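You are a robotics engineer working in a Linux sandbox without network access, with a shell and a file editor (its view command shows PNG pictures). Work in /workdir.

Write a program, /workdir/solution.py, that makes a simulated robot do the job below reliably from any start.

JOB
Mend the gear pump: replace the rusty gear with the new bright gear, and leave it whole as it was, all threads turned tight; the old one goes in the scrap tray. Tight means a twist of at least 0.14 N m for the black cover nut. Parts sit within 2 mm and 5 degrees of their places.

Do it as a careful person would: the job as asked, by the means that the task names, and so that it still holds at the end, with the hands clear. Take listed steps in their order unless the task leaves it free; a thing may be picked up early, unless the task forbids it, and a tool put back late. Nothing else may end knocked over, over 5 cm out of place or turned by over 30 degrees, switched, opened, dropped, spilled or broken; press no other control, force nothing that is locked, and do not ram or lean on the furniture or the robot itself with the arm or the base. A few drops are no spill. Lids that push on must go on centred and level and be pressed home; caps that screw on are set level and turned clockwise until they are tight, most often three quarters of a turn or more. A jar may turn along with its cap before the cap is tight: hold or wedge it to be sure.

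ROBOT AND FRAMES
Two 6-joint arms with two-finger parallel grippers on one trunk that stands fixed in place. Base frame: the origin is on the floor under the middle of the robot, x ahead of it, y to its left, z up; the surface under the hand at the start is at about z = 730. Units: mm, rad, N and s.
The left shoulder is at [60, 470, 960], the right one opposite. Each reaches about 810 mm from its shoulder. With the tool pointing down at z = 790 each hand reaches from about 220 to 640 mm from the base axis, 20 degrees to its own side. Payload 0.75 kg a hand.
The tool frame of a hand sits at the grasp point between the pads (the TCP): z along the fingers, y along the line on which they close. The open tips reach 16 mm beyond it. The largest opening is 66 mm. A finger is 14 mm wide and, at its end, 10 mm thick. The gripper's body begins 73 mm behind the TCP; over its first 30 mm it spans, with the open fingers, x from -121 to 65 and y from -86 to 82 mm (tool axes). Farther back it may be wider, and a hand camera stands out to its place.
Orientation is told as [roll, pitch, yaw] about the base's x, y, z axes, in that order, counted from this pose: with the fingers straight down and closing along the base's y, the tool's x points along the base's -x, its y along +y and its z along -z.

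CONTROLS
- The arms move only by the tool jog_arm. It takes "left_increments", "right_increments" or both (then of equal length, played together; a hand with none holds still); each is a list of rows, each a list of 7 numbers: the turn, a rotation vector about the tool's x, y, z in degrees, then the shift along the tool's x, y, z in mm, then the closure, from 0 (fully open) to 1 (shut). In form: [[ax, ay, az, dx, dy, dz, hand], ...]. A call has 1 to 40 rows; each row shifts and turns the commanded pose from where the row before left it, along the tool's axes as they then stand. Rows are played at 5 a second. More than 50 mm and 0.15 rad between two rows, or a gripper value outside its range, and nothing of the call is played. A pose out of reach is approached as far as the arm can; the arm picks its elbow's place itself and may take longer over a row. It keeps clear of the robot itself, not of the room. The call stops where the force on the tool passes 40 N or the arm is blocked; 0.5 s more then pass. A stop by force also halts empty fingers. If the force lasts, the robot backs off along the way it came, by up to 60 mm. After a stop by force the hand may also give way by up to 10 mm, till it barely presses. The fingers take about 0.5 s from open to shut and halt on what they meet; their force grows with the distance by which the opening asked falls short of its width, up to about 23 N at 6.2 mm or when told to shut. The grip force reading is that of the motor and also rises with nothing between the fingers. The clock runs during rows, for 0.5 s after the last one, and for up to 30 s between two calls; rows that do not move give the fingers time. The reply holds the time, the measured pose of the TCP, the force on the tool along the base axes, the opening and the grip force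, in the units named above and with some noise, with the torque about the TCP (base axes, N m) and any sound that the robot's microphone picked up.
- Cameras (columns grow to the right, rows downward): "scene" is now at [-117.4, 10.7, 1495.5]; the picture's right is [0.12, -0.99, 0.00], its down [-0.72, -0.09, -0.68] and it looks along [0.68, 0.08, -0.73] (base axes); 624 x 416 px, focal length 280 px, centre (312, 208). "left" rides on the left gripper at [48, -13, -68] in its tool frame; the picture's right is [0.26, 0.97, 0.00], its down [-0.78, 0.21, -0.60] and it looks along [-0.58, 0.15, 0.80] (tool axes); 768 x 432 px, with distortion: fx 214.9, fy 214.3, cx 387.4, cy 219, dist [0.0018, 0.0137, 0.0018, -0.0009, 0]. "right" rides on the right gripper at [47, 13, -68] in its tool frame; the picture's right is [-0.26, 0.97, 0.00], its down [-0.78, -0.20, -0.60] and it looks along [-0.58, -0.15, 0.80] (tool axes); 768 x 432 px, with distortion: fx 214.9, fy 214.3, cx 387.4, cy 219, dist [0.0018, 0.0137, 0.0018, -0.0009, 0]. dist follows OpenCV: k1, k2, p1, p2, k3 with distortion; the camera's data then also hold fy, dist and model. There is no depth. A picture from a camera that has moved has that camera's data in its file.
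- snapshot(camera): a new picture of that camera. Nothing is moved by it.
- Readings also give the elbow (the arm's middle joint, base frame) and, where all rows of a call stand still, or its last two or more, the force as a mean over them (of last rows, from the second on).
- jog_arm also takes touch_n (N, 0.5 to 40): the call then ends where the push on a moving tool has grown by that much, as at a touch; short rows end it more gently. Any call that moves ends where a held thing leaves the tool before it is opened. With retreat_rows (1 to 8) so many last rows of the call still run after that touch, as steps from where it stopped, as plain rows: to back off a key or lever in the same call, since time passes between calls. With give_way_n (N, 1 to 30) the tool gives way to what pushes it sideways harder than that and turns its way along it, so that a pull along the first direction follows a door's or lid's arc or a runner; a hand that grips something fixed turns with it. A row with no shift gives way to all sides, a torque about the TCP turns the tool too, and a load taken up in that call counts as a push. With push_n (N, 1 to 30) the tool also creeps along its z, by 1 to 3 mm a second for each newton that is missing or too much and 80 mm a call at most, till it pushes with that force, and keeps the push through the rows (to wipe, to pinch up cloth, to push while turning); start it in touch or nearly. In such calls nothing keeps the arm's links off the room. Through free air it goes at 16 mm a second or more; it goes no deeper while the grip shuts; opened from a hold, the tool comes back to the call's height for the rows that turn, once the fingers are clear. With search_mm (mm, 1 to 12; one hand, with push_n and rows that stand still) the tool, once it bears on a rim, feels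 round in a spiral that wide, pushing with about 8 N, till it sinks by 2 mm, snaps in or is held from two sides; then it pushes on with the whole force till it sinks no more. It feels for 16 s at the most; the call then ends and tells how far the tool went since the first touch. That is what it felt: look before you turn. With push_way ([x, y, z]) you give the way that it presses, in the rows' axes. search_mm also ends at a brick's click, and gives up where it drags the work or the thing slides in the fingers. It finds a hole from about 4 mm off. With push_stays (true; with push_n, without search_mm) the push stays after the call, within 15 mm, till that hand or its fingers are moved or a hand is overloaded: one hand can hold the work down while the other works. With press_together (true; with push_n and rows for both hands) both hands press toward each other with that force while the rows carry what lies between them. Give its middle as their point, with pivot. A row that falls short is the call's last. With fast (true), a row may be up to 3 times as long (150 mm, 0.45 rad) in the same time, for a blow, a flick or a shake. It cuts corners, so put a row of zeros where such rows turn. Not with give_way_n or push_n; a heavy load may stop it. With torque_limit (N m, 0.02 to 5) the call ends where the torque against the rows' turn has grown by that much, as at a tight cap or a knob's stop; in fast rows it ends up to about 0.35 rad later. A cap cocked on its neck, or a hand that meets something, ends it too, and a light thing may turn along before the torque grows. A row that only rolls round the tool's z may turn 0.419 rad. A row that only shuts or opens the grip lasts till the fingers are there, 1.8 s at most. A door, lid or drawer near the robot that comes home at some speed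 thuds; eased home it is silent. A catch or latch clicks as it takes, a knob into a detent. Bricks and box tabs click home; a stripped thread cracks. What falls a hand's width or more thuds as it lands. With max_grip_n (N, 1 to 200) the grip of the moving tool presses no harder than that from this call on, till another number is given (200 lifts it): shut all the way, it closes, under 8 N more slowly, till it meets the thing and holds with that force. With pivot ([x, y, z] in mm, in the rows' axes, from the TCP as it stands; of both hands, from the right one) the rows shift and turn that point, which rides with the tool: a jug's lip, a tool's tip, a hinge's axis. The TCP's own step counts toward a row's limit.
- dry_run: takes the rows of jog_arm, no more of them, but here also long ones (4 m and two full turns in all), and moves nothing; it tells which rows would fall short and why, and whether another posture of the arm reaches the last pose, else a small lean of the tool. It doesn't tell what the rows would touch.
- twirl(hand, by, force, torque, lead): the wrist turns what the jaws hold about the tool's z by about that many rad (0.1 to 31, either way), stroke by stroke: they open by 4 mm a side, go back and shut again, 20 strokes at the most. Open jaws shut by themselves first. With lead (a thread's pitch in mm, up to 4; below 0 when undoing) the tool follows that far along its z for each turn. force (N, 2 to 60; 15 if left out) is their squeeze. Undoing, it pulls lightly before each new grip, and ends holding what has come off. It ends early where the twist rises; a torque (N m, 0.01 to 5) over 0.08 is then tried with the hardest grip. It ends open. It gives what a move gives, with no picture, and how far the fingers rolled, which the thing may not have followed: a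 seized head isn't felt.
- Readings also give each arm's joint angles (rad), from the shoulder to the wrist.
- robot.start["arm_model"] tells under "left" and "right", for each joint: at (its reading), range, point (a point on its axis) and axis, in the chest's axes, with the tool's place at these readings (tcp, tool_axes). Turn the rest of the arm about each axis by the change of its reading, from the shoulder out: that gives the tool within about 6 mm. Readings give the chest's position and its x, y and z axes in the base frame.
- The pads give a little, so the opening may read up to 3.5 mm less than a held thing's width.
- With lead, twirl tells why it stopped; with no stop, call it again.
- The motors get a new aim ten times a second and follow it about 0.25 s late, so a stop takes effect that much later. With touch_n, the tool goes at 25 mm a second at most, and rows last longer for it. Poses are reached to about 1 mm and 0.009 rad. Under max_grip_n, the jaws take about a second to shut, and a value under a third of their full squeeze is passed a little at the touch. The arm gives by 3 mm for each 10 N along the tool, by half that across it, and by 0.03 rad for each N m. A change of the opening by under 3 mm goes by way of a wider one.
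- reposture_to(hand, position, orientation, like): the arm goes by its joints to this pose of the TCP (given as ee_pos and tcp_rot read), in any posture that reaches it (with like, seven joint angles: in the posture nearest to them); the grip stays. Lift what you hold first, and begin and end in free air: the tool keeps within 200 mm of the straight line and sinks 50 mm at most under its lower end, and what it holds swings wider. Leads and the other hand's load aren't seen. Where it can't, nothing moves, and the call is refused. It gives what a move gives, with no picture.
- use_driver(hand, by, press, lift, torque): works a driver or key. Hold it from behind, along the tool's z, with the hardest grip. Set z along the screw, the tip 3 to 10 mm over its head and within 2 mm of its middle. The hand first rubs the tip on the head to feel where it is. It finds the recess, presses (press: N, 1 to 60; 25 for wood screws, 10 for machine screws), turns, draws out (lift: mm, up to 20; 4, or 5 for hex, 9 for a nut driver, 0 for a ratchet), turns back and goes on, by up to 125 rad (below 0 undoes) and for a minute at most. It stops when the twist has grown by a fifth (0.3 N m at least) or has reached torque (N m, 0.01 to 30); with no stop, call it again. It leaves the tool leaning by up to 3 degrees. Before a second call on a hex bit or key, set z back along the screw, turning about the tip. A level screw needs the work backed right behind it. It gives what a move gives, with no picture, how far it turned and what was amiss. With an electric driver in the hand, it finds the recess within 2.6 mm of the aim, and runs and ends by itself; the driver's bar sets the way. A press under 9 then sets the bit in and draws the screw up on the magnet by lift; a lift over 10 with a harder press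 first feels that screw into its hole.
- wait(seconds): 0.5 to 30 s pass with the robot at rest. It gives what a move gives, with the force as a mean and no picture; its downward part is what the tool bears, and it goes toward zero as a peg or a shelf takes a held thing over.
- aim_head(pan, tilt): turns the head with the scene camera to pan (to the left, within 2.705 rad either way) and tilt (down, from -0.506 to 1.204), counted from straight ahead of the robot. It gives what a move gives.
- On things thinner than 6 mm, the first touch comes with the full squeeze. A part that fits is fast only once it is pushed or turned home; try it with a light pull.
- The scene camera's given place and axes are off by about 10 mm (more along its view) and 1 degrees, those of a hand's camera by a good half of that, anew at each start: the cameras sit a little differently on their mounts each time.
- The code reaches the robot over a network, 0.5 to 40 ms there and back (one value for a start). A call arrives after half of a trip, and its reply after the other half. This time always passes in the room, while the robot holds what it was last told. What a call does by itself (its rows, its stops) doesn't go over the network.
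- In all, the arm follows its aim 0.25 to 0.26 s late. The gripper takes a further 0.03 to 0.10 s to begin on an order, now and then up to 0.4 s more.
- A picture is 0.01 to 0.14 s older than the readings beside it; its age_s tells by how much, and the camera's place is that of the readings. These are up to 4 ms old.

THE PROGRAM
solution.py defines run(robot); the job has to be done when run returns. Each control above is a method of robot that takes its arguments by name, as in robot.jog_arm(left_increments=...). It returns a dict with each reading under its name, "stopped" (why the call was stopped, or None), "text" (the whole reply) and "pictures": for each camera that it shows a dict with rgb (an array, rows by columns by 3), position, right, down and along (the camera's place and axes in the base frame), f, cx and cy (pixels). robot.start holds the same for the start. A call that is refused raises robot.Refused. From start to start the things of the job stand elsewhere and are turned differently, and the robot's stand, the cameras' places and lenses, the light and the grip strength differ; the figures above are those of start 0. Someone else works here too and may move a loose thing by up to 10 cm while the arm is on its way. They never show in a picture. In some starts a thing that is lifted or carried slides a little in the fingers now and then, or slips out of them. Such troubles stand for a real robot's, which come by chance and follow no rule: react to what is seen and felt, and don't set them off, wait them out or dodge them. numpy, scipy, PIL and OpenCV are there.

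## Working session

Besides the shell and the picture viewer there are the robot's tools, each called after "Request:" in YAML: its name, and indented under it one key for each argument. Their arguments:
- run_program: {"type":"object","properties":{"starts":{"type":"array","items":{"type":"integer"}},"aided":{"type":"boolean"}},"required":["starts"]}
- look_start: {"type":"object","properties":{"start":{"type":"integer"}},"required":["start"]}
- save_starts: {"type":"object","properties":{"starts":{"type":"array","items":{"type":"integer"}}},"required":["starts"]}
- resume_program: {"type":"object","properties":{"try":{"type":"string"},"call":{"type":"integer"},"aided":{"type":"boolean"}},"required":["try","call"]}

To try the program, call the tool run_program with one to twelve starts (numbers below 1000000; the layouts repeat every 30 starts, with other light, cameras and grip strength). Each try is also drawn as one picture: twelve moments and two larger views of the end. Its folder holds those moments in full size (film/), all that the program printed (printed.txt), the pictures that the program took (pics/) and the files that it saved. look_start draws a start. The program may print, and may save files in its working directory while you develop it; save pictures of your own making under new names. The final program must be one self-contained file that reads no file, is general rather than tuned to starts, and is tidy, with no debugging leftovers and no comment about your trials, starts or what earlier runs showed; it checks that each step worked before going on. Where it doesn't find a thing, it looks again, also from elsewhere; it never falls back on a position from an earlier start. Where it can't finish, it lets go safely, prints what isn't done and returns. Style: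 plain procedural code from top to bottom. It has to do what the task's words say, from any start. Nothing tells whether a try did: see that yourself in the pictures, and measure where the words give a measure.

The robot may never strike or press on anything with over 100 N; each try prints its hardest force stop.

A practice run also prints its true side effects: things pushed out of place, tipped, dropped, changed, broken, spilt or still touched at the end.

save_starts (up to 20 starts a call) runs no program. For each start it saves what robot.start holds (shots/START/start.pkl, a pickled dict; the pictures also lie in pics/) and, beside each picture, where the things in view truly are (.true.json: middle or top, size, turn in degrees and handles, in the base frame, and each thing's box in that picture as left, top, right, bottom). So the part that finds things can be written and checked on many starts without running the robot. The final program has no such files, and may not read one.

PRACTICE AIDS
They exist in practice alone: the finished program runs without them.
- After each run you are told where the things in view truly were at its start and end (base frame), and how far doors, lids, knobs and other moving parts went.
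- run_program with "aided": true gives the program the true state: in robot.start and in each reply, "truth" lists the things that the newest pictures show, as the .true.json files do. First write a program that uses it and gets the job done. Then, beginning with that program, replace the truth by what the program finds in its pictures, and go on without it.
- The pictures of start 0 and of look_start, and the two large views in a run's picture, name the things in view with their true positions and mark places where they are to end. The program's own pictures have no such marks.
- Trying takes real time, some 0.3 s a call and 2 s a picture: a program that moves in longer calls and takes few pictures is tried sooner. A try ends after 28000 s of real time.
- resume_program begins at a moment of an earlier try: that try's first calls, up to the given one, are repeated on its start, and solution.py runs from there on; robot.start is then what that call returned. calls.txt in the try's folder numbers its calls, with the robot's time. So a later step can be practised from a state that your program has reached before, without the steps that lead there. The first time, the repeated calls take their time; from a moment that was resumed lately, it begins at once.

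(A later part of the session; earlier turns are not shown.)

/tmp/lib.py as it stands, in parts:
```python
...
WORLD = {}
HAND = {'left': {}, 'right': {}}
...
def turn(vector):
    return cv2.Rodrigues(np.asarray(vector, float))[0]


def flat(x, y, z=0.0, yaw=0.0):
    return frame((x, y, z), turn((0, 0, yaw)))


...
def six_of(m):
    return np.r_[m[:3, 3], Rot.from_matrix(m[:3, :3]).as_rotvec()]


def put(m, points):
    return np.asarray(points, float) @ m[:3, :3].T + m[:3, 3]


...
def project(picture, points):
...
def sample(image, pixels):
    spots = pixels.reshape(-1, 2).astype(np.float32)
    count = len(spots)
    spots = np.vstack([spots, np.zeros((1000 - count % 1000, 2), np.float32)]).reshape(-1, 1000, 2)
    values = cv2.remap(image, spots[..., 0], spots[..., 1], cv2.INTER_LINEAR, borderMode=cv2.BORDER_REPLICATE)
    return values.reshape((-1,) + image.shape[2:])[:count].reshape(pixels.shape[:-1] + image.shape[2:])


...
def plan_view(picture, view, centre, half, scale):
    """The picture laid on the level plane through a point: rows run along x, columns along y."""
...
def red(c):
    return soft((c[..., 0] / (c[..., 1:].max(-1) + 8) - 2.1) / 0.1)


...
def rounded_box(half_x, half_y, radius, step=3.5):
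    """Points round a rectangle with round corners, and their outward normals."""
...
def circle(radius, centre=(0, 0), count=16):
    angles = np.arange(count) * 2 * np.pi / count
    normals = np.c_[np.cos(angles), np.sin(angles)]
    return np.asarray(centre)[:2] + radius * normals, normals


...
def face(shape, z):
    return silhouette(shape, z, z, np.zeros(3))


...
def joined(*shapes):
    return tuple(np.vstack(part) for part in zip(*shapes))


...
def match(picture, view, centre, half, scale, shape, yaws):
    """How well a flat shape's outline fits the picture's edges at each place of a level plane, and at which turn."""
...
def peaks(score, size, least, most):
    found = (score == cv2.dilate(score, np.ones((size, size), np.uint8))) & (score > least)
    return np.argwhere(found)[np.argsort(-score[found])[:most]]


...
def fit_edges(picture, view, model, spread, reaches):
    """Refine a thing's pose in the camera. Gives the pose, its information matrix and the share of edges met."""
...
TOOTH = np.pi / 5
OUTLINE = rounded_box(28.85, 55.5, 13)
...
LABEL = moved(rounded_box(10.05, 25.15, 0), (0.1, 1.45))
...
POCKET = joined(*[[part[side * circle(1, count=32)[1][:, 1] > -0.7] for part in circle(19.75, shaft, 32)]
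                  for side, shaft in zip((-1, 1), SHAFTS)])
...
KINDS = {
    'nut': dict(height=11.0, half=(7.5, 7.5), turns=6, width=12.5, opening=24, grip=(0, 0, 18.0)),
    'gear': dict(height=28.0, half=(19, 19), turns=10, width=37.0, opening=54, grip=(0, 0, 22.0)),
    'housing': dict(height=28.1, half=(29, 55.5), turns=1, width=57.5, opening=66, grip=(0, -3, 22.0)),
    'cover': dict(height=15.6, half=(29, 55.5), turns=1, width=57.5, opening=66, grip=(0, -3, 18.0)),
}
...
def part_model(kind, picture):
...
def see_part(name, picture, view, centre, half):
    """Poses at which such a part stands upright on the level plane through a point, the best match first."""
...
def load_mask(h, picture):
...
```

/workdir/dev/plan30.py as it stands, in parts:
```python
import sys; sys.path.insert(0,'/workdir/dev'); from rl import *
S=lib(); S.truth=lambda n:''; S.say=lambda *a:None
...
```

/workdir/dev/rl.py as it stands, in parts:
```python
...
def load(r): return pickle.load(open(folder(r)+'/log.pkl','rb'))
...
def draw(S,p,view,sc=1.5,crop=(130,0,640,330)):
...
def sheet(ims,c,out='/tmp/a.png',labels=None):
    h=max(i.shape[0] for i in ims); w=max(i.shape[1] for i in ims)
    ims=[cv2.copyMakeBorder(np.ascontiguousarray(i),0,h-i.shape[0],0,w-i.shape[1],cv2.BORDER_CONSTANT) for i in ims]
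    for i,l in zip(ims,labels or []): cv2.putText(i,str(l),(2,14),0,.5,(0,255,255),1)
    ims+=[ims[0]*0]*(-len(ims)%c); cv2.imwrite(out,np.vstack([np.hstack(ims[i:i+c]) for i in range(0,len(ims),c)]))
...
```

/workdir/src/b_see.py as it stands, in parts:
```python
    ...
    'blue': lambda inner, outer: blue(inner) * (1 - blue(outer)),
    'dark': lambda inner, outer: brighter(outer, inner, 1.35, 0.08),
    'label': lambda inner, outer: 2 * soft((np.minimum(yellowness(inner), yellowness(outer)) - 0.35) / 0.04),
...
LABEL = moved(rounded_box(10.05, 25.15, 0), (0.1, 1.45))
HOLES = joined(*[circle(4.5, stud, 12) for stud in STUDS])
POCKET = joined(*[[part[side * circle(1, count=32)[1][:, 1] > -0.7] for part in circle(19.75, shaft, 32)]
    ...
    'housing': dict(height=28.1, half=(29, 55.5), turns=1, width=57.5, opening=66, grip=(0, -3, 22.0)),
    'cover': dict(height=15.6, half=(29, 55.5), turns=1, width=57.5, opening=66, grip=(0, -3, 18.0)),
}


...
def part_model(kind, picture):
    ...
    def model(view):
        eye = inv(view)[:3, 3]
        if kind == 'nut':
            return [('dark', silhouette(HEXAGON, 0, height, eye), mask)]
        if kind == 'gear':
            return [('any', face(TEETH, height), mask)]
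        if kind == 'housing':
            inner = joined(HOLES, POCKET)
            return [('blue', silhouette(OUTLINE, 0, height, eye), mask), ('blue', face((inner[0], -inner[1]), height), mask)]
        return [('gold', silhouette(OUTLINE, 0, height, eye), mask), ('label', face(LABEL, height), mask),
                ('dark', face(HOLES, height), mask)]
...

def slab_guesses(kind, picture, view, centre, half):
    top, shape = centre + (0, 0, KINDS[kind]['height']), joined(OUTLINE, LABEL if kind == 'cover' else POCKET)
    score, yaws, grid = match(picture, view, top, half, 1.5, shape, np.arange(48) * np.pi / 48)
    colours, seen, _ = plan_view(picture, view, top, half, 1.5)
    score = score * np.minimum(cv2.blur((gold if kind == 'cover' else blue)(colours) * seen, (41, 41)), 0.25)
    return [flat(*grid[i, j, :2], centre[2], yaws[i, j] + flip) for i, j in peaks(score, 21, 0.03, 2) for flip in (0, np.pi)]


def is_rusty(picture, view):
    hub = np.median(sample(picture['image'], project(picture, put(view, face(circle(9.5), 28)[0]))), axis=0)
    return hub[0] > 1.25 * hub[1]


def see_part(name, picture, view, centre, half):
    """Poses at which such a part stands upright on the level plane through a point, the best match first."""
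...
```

```bash
cd /workdir && for s in 2 12 19; do echo == $s; grep -E "run down|twists|first turn|nut on stud" runs/022_start$s/notes.txt | tail -$([ $s = 19 ] && echo 11 || echo 14) | cut -c1-190; grep -E "turned|load .* nut" runs/022_start$s/notes.txt | grep -B1 "load" | grep turned | cut -c1-100; done
```

```text
== 2
880: run down 2100.0 12.1 [-15.89 -43.2   64.47  -0.67   0.3  179.27] 0.06 None
884: run down 2400.0 12.1 [-18.43 -44.    63.05  -0.04  -0.01  48.97] -0.17 stopped in row 8 (left hand): the torque grew by the amount asked; the commanded pose is now the measured one
888: twists [0.   0.13 0.18 0.26 0.26] 12.1 12.2
928: nut on stud [ 1.38  0.08 51.94] [ 9.5 -9.5  4.6]
930: first turn [ 18.96 -46.6   70.11  -3.89   2.37 179.22] [ 5.3 -9.1  8.4] 12.2
945: nut on stud [-1.37  0.95 51.79] [-3.2  5.  11.2]
947: first turn [ 17.56 -43.87  67.84   0.22  -0.93 178.81] [-5.1  5.5  0.2] 12.2
955: run down 600.0 11.8 [ 17.01 -43.57  64.39   0.27  -0.05 179.12] 0.08 None
959: run down 900.0 12.3 [ 16.96 -43.82  63.21   0.33   0.01 179.35] 0.04 None
963: run down 1200.0 11.9 [  18.65  -43.04   64.96    0.17   -0.17 -179.97] 0.06 None
969: run down 1500.0 12.1 [  18.21  -43.71   62.98   -0.06    0.35 -179.29] 0.01 None
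975: run down 1800.0 12.0 [  16.44  -43.24   63.51   -0.57    0.26 -178.59] 0.05 None
979: run down 2100.0 12.2 [ 16.26 -45.09  62.61  -0.05   0.21  54.04] 0.0 stopped in row 8 (left hand): the torque grew by the amount asked; the commanded pose is now the measured one
1003: twists [0.   0.04 0.04 0.08 0.2  0.17 0.18 0.16 0.18 0.17 0.15 0.14 0.13 0.16 0.15 0.13 0.19 0.22 0.13 0.13 0.11 0.03 0.05 0.06 0.02] 12.2 12.2
153: turned 2400.0 12.4 [  0.31  45.2   70.19   0.26  -0.05 119.35]
247: turned 2395.7 11.8 [-17.76 -44.44  69.5   -0.16  -0.08 115.15]
329: turned 2398.51 12.0 [ 17.76 -43.6   68.74  -0.44   0.24 118.29]
== 12
740: run down 600.0 12.5 [ -17.23  -43.07   64.52   -0.1     0.05 -177.05] 0.03 None
744: run down 900.0 12.2 [ -16.82  -42.69   65.62    0.02   -0.07 -176.71] 0.01 None
748: run down 1200.0 12.0 [ -17.14  -43.17   66.16    0.15   -0.2  -176.82] 0.04 None
752: run down 1500.0 12.1 [ -17.51  -43.35   64.52   -0.23   -0.07 -176.8 ] 0.01 None
756: run down 1800.0 12.2 [ -17.62  -43.24   62.81   -0.29   -0.   -176.34] 0.01 None
760: run down 2100.0 12.5 [ -17.3   -43.01   61.35   -0.04   -0.01 -176.02] -0.03 None
764: run down 2400.0 12.0 [-19.34 -43.79  62.99  -0.03   0.23  53.68] -0.16 stopped in row 8 (left hand): the torque grew by the amount asked; the commanded pose is now the measured one
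768: twists [0.   0.12 0.2  0.23 0.28] 12.0 12.1
799: nut on stud [-0.1   0.21 50.71] [ 6.9 -7.4 10.6]
801: first turn [  17.35  -43.98   68.44    0.68    3.13 -176.75] [-10.1   8.9  -2. ] 12.3
811: run down 600.0 12.1 [  17.5   -43.23   65.48    0.23   -0.38 -175.93] 0.04 None
818: run down 900.0 12.3 [  19.53  -42.94   67.32    0.61   -0.49 -176.11] 0.04 None
825: run down 1200.0 12.3 [ 17.99 -43.06  61.13   0.05  -0.05 -97.1 ] -0.03 stopped in row 22 (left hand): the torque grew by the amount asked; the commanded pose is now the measured one
849: twists [0.   0.2  0.07 0.06 0.18 0.13 0.16 0.29 0.08 0.11 0.02 0.02 0.02 0.06 0.08 0.1  0.2  0.28 0.06 0.27 0.02 0.1  0.25 0.05 0.03] 12.3 12.3
156: turned 2400.0 12.4 [  0.75  46.9   70.07   0.22  -0.06 118.86]
241: turned 2400.0 12.5 [-16.99 -44.13  68.81  -0.39  -0.01 117.49]
326: turned 2400.0 11.9 [ 17.99 -43.53  70.26  -0.16  -0.01 118.68]
== 19
812: twists [0.   0.13 0.18 0.25 0.29] 12.2 12.3
852: nut on stud [-0.09 -0.22 49.13] [-12.3  11.8   4.6]
854: first turn [ 19.09 -44.37  68.35  -0.68  -1.12 175.26] [10.  -8.8  6.7] 12.1
862: run down 600.0 11.9 [ 16.32 -43.63  64.62   0.39  -0.47 175.68] 0.04 None
869: run down 900.0 12.1 [ 16.55 -43.87  61.97   0.33  -0.41 176.65] 0.04 None
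874: run down 1200.0 12.3 [ 18.07 -43.27  64.3    0.09  -0.02 177.86] 0.03 None
880: run down 1500.0 12.1 [ 18.61 -44.15  63.73  -0.47  -0.06 178.23] 0.0 None
885: run down 1800.0 12.0 [ 16.63 -43.95  61.95   0.21  -0.28 178.78] 0.05 None
890: run down 2100.0 12.1 [ 17.1  -43.91  61.31   0.03   0.04 179.87] 0.06 None
894: run down 2400.0 12.2 [ 16.94 -43.51  63.03  -0.07  -0.1   13.82] -0.29 stopped in row 11 (left hand): the torque grew by the amount asked; the commanded pose is now the measured one
898: twists [0.   0.03 0.17 0.3  0.33] 12.2 12.4
154: turned 2399.43 12.0 [ -0.07  43.96  69.96  -0.31   0.23 119.98]
242: turned 2392.5 12.1 [-17.05 -43.69  69.02  -0.31   0.12 112.51]
326: turned 2395.13 12.3 [ 17.66 -43.12  67.06   0.01  -0.05 115.18]
```

```bash
cd /workdir && python dev/rl.py 022_start12 811 849 | cut -c1-190; python dev/rl.py 022_start2 976 990 | cut -c1-190
```

```text
811 jog_a roll 27 P [492.9  74.3 842.4] [   0.2   -0.4 -176.3] F [11.2, -11.0, 1.7] T [0.16, 0.16, 0.04] w 12.1 30.3 {'torque_limit': 0.13}  
812 jog_a play 3 P [492.1  75.1 838.4] [  -0.5    0.4 -176.5] F [-11.2, 10.6, 0.1] T [-0.1, -0.07, 0.02] w 22.2 0.0   
813 jog_a roll 14 P [492.1  71.3 838.1] [ -0.    0.4 122.7] F [4.1, -4.0, 6.3] T [0.0, -0.05, -0.14] w 22.3 0.1   
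814 jog_a play 2 P [491.9  76.9 838.5] [  1.1  -0.9 123.4] F [-3.4, 3.3, -0.5] T [-0.05, -0.05, -0.04] w 22.3 0.1   
815 jog_a play 2 P [491.1  76.3 837.9] [  1.3  -0.6 123.6] F [-4.0, 3.6, 0.8] T [0.06, 0.06, 0.06] w 22.3 0.1   
816 jog_a play 2 P [494.3  72.8 844.7] [ -0.1  -0.1 122.6] F [-9.9, 7.7, -0.5] T [-0.09, -0.15, 0.02] w 22.3 0.0   
817 jog_a play 3 P [494.2  73.  844.9] [ -0.5   0.  122.6] F [11.8, -11.6, 4.9] T [0.13, 0.14, 0.0] w 12.3 30.0   
818 jog_a roll 27 P [495.   74.5 844.2] [   0.6   -0.5 -176.5] F [2.2, -2.5, -7.9] T [0.17, 0.1, 0.04] w 12.3 29.9 {'torque_limit': 0.13}  
819 jog_a play 3 P [492.8  76.5 839.4] [  -0.2    0.3 -176.6] F [2.8, -2.3, 1.5] T [0.07, 0.1, -0.04] w 22.1 0.1   
820 jog_a roll 14 P [491.5  73.  838.1] [  0.4   0.  122.6] F [-9.3, 8.2, 1.8] T [-0.1, -0.22, -0.02] w 22.1 0.1   
821 jog_a play 2 P [491.5  73.8 837.8] [  0.4  -0.2 123.2] F [7.5, -8.1, 10.8] T [0.11, 0.07, 0.0] w 21.9 0.1   
822 jog_a play 2 P [491.5  72.8 838.7] [  0.2  -0.3 123.1] F [-9.8, 6.9, 3.4] T [-0.08, -0.07, 0.0] w 21.9 0.2   
823 jog_a play 2 P [491.9  73.5 837.5] [  0.1  -1.  122.9] F [-10.9, 7.4, 3.3] T [-0.16, 0.01, -0.07] w 22.5 1.5   
824 jog_a play 3 P [492.7  74.3 838.1] [  0.3  -0.2 123.4] F [0.6, -0.4, -3.5] T [-0.08, -0.21, 0.01] w 13.3 29.8   
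825 jog_a roll 27 P [493.4  74.4 838. ] [  0.   -0.1 -97.5] F [5.3, -4.9, 2.6] T [0.24, 0.12, -0.03] w 12.3 29.4 {'torque_limit': 0.13} stopped in row 22 (left hand): the torque grew by the 
826 jog_a roll 1 P [493.3  74.5 837.7] [  0.1  -0.2 -98.1] F [10.1, -10.2, 7.0] T [0.26, 0.32, 0.2] w 12.3 30.3   
827 jog_a roll 1 P [493.1  74.2 838.6] [  -0.1   -0.2 -100.5] F [-7.5, 7.1, -6.1] T [0.01, -0.19, 0.07] w 12.3 29.8   
828 jog_a roll 1 P [493.   74.  838.6] [   0.1   -0.2 -102.4] F [-5.1, 4.7, -5.2] T [-0.16, -0.03, 0.06] w 12.3 29.3   
829 jog_a roll 1 P [493.1  73.9 838.3] [   0.1   -0.2 -104.1] F [6.7, -6.4, 2.0] T [0.24, 0.31, 0.18] w 12.3 29.8   
830 jog_a roll 1 P [493.1  73.9 838.3] [  -0.1   -0.3 -106.2] F [-3.1, 1.7, -3.0] T [0.02, -0.11, 0.13] w 12.3 29.9   
831 jog_a roll 1 P [493.2  74.1 838.3] [  -0.    -0.3 -107.8] F [5.3, -5.9, 0.7] T [0.0, 0.39, 0.16] w 12.3 29.7   
832 jog_a roll 1 P [492.9  74.4 837.4] [  -0.    -0.3 -109.4] F [11.3, -10.1, 6.3] T [0.22, 0.46, 0.29] w 12.3 29.7   
833 jog_a roll 1 P [493.1  74.2 837.7] [  -0.1   -0.2 -112.1] F [-6.9, 7.0, -6.0] T [-0.19, -0.09, 0.08] w 12.3 29.8   
834 jog_a roll 1 P [493.   74.  838.3] [   0.1   -0.2 -114. ] F [1.6, -1.5, -1.3] T [0.0, 0.34, 0.11] w 12.3 29.8   
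835 jog_a roll 1 P [493.2  73.8 837.8] [   0.    -0.  -116.8] F [-11.2, 10.2, -5.0] T [-0.19, -0.24, 0.02] w 12.3 30.0   
836 jog_a roll 1 P [493.1  74.1 838. ] [  -0.1   -0.1 -118.6] F [6.6, -4.8, 3.7] T [0.1, 0.13, 0.02] w 12.3 30.6   
837 jog_a roll 1 P [493.1  74.1 838. ] [  -0.1   -0.1 -120.4] F [5.0, -4.8, 3.3] T [0.09, 0.15, 0.02] w 12.3 30.2   
838 jog_a roll 1 P [493.1  74.1 838. ] [  -0.1   -0.1 -122.3] F [5.5, -5.0, 3.7] T [0.14, 0.17, 0.06] w 12.3 29.9   
839 jog_a roll 1 P [493.1  74.1 838. ] [  -0.1   -0.1 -124.4] F [6.1, -5.8, 2.0] T [0.19, 0.2, 0.08] w 12.3 30.0   
840 jog_a roll 1 P [493.1  74.1 838. ] [  -0.1   -0.1 -126.2] F [5.0, -5.7, 1.9] T [0.23, 0.19, 0.1] w 12.3 29.8   
841 jog_a roll 1 P [493.1  74.2 837.5] [  -0.1   -0.1 -128. ] F [7.4, -6.9, 5.6] T [0.32, 0.3, 0.2] w 12.3 31.1   
842 jog_a roll 1 P [492.7  74.5 837.1] [  -0.1   -0.1 -129.6] F [9.4, -9.7, 6.4] T [0.33, 0.39, 0.28] w 12.3 30.1   
843 jog_a roll 1 P [493.2  74.1 838.3] [   0.    -0.3 -132.1] F [-8.2, 6.9, -6.1] T [-0.13, -0.09, 0.06] w 12.3 29.7   
844 jog_a roll 1 P [492.9  74.4 837.4] [   0.    -0.3 -133.7] F [11.4, -10.1, 6.1] T [0.36, 0.35, 0.27] w 12.3 29.6   
845 jog_a roll 1 P [493.1  74.1 838. ] [  -0.1   -0.1 -136.5] F [-8.8, 7.7, -6.6] T [-0.26, -0.12, 0.02] w 12.3 29.6   
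846 jog_a roll 1 P [493.1  74.2 837.5] [  -0.1   -0.1 -138.4] F [8.6, -8.1, 6.1] T [0.17, 0.27, 0.1] w 12.3 29.3   
847 jog_a roll 1 P [493.2  74.1 838.3] [   0.1   -0.4 -140.1] F [9.3, -9.2, 6.7] T [0.32, 0.35, 0.25] w 12.3 30.5   
848 jog_a roll 1 P [493.   74.2 837.8] [  -0.2    0.1 -142.8] F [1.8, -0.5, -0.6] T [0.08, 0.07, 0.05] w 12.3 30.0   
849 jog_a roll 1 P [493.   74.3 837.2] [  -0.2    0.1 -144.7] F [6.4, -5.4, 5.1] T [0.14, 0.15, 0.03] w 12.3 30.3   
976 jog_a play 3 P [441.7  17.7 839.3] [   0.3   -0.6 -179.8] F [7.1, -8.6, 0.1] T [0.14, 0.1, -0.03] w 21.9 0.1   
977 jog_a roll 14 P [441.7  18.6 837.8] [ -0.4   0.1 119.5] F [7.8, -9.5, 3.8] T [0.11, 0.15, -0.04] w 22.2 0.1   
978 jog_a play 3 P [441.8  18.5 838.1] [ -0.3   0.  119.9] F [-4.1, 5.0, 1.0] T [-0.04, -0.03, 0.06] w 12.2 32.9   
979 jog_a roll 27 P [439.8  17.6 839. ] [-0.   0.2 52.7] F [3.1, -3.4, 0.8] T [0.15, 0.16, 0.0] w 12.2 32.7 {'torque_limit': 0.13} stopped in row 8 (left hand): the torque grew by the amount
980 jog_a roll 1 P [439.6  17.8 837.9] [ 0.1  0.2 51.2] F [0.7, -0.5, 1.0] T [0.16, 0.14, 0.04] w 12.2 33.2   
981 jog_a roll 1 P [439.6  17.8 838.4] [-0.   0.2 49.1] F [5.2, -5.2, 3.5] T [0.08, 0.11, 0.04] w 12.2 33.1   
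982 jog_a roll 1 P [439.7  17.7 839. ] [-0.2  0.2 47.6] F [8.9, -11.1, 7.1] T [0.32, 0.29, 0.08] w 12.2 32.7   
983 jog_a roll 1 P [439.7  17.7 839. ] [-0.2  0.2 46. ] F [8.2, -8.9, 7.2] T [0.26, 0.32, 0.2] w 12.3 32.8   
984 jog_a roll 1 P [439.4  18.1 838.4] [-0.1  0.2 44. ] F [7.5, -8.9, 6.1] T [0.24, 0.28, 0.17] w 12.3 32.9   
985 jog_a roll 1 P [439.4  18.1 838.4] [-0.1  0.2 41.7] F [6.7, -8.4, 6.1] T [0.32, 0.28, 0.18] w 12.3 32.9   
986 jog_a roll 1 P [439.6  17.9 838.7] [-0.1  0.2 39.8] F [-8.1, 8.8, -0.4] T [0.09, -0.06, 0.16] w 12.3 33.1   
987 jog_a roll 1 P [439.6  17.9 838.7] [-0.1  0.2 37.5] F [-7.0, 7.0, 0.7] T [-0.07, 0.05, 0.18] w 12.3 33.2   
988 jog_a roll 1 P [439.4  18.  838.4] [-0.1  0.2 35.5] F [-2.6, 3.0, -0.3] T [0.01, -0.01, 0.17] w 12.3 32.4   
989 jog_a roll 1 P [439.4  18.  838.4] [-0.1  0.2 33.8] F [-2.7, 2.3, 0.6] T [0.02, 0.03, 0.15] w 12.2 33.0   
990 jog_a roll 1 P [439.4  18.  838.4] [-0.1  0.2 31.9] F [-2.1, 3.1, 0.0] T [0.06, 0.04, 0.14] w 12.3 33.0   
```

```bash
cd /workdir && cp -r src /tmp/src_022 && python - <<'E'
import sys; sys.path.insert(0,'/workdir/dev'); from ed import *
# ---- vision
fun('b_see','is_rusty','''
def is_rusty(picture, view):
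    teeth = np.vstack([circle(radius, count=10)[0] for radius in (11, 13, 15)]) @ turn((0, 0, TOOTH / 2))[:2, :2]
    colour = np.median(sample(picture['image'], project(picture, put(view, np.c_[teeth, np.full(30, 28)]))), axis=0)
    return colour[0] > 1.17 * colour[1]
''')
sub('b_see',"""    'dark': lambda""","""    'red': lambda inner, outer: red(inner) * (1 - red(outer)),
    'dark': lambda""")
sub('b_see',"""HOLES = joined""","""RIM = rounded_box(45, 55, 12)
HOLES = joined""")
sub('b_see',"""grip=(0, -3, 18.0)),
}""","""grip=(0, -3, 18.0)),
    'tray': dict(height=28.0, half=(47, 57), turns=2),
}""")
sub('b_see',"""        if kind == 'housing':
            inner""","""        if kind == 'tray':
            return [('red', face(RIM, height), mask)]
        if kind == 'housing':
            inner""")
fun('b_see','slab_guesses','''
def slab_guesses(kind, picture, view, centre, half):
    top = centre + (0, 0, KINDS[kind]['height'])
    shape, colour = {'cover': (joined(OUTLINE, LABEL), gold), 'housing': (joined(OUTLINE, POCKET), blue), 'tray': (RIM, red)}[kind]
    score, yaws, grid = match(picture, view, top, half, 1.5, shape, np.arange(48) * np.pi / 48)
    colours, seen, _ = plan_view(picture, view, top, half, 1.5)
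    score = score * np.minimum(cv2.blur(colour(colours) * seen, (41, 41)), 0.25)
    return [flat(*grid[i, j, :2], centre[2], yaws[i, j] + flip) for i, j in peaks(score, 21, 0.03, 2) for flip in (0, np.pi)]
''')
E
cat > /tmp/x.py <<'E'
import sys; sys.path.insert(0,'/workdir/dev'); from rl import *
S=lib(); S.truth=lambda n:''
ims=[];lab=[]
for r in sorted(glob.glob('/workdir/runs/02[12]*')):
    L=load(r)
    for e in L:
        if e['name']=='snapshot' and 'scrap' in e['stack'] and (e['stack'][-3]=='scrap' or 'set_down' in e['stack']):
            h=e['args']['camera']; p=pic(S,e); view=S.inv(e['tool'][h]@S.HAND[h]['mount'])
            if np.linalg.norm(e['tool'][h][:2,3]-S.WORLD['tray'][:2,3])>40 or e['tool'][h][2,3]<770: continue
            p['hidden']|=S.load_mask(h,p)
            f=S.see_part('tray',p,view,S.WORLD['tray'][:3,3],130)
            t=e['reply']['truth']; t=t['things'] if isinstance(t,dict) else t
            P=[np.array(x['centre']) for x in (L[0]['reply']['truth']['things'] if isinstance(L[0]['reply']['truth'],dict) else L[0]['reply']['truth']) if x['name'].endswith('gear housing')][0]
            tr=[(np.array(x['centre'])-P,x['yaw']) for x in t if x['name']=='scrap tray']
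            rel=lambda m:S.six_of(S.inv(S.WORLD['pump'])@m)[[0,1,2,5]]*(1,1,1,57.3)
            print(r[-8:],e['n'],h,[(round(s,2),rel(q)) for s,q in f[:1]],'scene',rel(S.WORLD['tray']),tr)
            if f: _,_,_=S.fit_edges(p,view@f[0][1],S.part_model('tray',p),np.full(6,1e-3),(2,))
            ims.append(draw(S,p,view@f[0][1] if f else view,.6,(0,0,768,432))); lab.append(r[-8:])
sheet(ims[:12],3,labels=lab)
E
python /tmp/x.py
```

```text
Traceback (most recent call last):
  File "/tmp/x.py", line 14, in <module>
    tr=[(np.array(x['centre'])-P,x['yaw']) for x in t if x['name']=='scrap tray']
                  ~^^^^^^^^^^
KeyError: 'centre'
```

View /tmp/a.png

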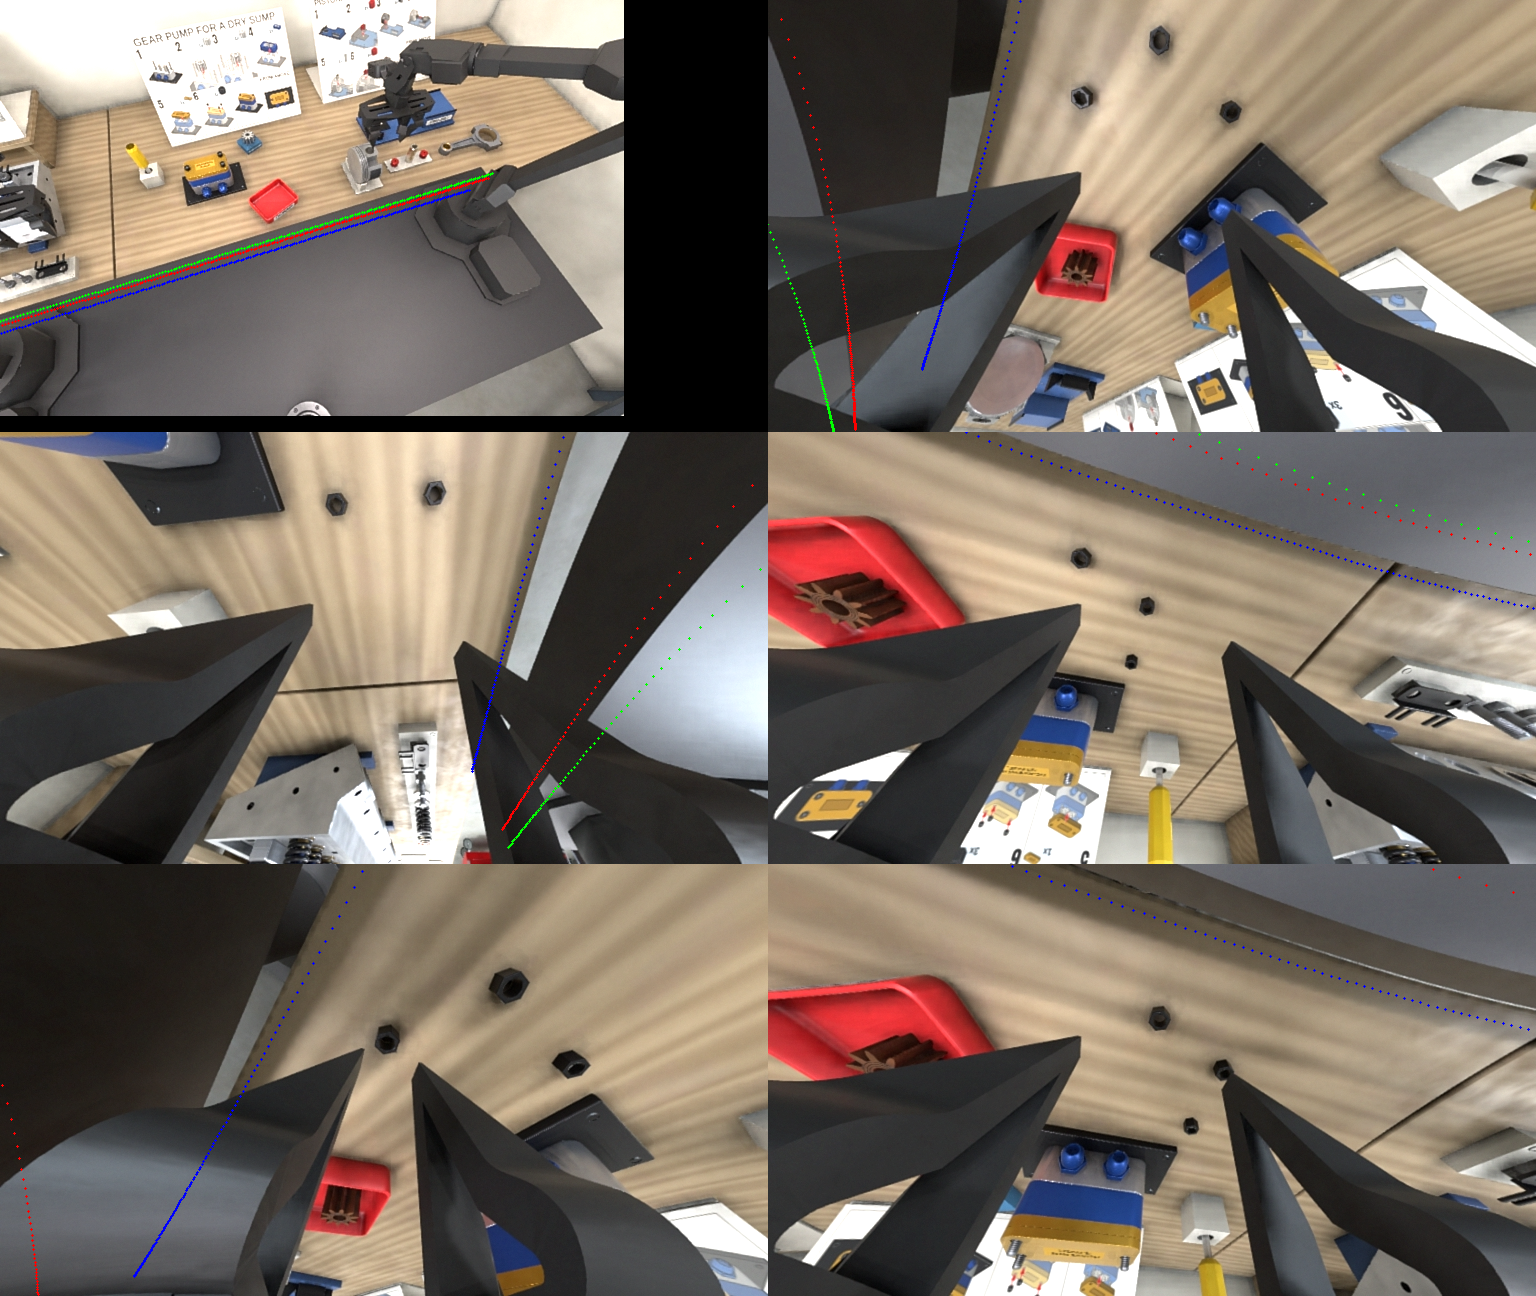

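```bash
cd /workdir && sed -i "s/if x\['name'\]=='scrap tray'\]/if x['name']=='scrap tray' and 'centre' in x]/" /tmp/x.py && python /tmp/x.py
```

```text
1_start1 385 left [(np.float64(0.9), array([-97.53, -62.96, -47.87,  -0.44]))] scene [-93.56 -62.56 -47.3   -0.08] [(array([-97., -63., -48.]), 90.0)]
1_start1 401 left [(np.float64(0.91), array([-97.6 , -62.21, -48.86,  -0.44]))] scene [-93.56 -62.56 -47.3   -0.08] [(array([-97., -63., -48.]), 90.0)]
1_start4 427 right [(np.float64(0.83), array([  98.98, -290.52,  -48.76,   77.9 ]))] scene [  99.76 -294.29  -47.3    77.13] [(array([ 100., -288.,  -48.]), -12.0)]
1_start4 442 right [(np.float64(0.88), array([  98.33, -290.6 ,  -50.28,   77.92]))] scene [  99.76 -294.29  -47.3    77.13] [(array([ 100., -288.,  -48.]), -12.0)]
1_start9 362 left [(np.float64(0.71), array([-162.95, -124.75,  -48.41,  174.1 ]))] scene [-167.1  -127.05  -47.3    -5.34] [(array([-163., -126.,  -48.]), -96.0)]
1_start9 376 left [(np.float64(0.89), array([-163.49, -125.33,  -48.84,  174.22]))] scene [-167.1  -127.05  -47.3    -5.34] [(array([-163., -126.,  -48.]), -96.0)]
_start12 455 left [] scene [ -81.66 -211.31  -47.3     3.07] [(array([ -91., -206.,  -48.]), -89.0)]
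_start12 466 left [(np.float64(0.89), array([ -90.34, -206.92,  -48.81,    0.5 ]))] scene [ -81.66 -211.31  -47.3     3.07] [(array([ -91., -206.,  -48.]), -90.0)]
_start16 470 left [(np.float64(0.85), array([-119.5 , -143.73,  -48.77,   22.85]))] scene [-113.47 -142.62  -47.3    23.74] [(array([-118., -145.,  -48.]), -67.0)]
_start16 482 left [(np.float64(0.92), array([-119.81, -144.52,  -47.97,   22.97]))] scene [-113.47 -142.62  -47.3    23.74] [(array([-118., -145.,  -48.]), -67.0)]
_start19 496 right [(np.float64(0.81), array([ -65.6 , -245.24,  -45.27,  153.35]))] scene [ -71.26 -254.07  -47.3   -26.16] [(array([ -70., -251.,  -48.]), -115.0)]
_start19 512 right [(np.float64(0.76), array([ -63.72, -242.14,  -44.22,  152.63]))] scene [ -71.26 -254.07  -47.3   -26.16] [(array([ -69., -248.,  -48.]), -115.0)]
2_start2 553 right [(np.float64(0.84), array([-121.12, -238.95,  -48.12,  169.3 ]))] scene [-108.24 -227.48  -47.3    -9.41] [(array([-116., -223.,  -48.]), -101.0)]
2_start2 567 right [(np.float64(0.87), array([-120.48, -238.6 ,  -49.47,  169.19]))] scene [-108.24 -227.48  -47.3    -9.41] [(array([-116., -223.,  -48.]), -101.0)]
_start25 491 left [(np.float64(0.86), array([-177.71,  -64.8 ,  -48.78,  172.2 ]))] scene [-175.98  -64.61  -47.3    -8.65] [(array([-177.,  -66.,  -48.]), -98.0)]
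_start25 499 left [(np.float64(0.89), array([-178.09,  -65.15,  -48.77,  172.25]))] scene [-175.98  -64.61  -47.3    -8.65] [(array([-177.,  -66.,  -48.]), -98.0)]
```

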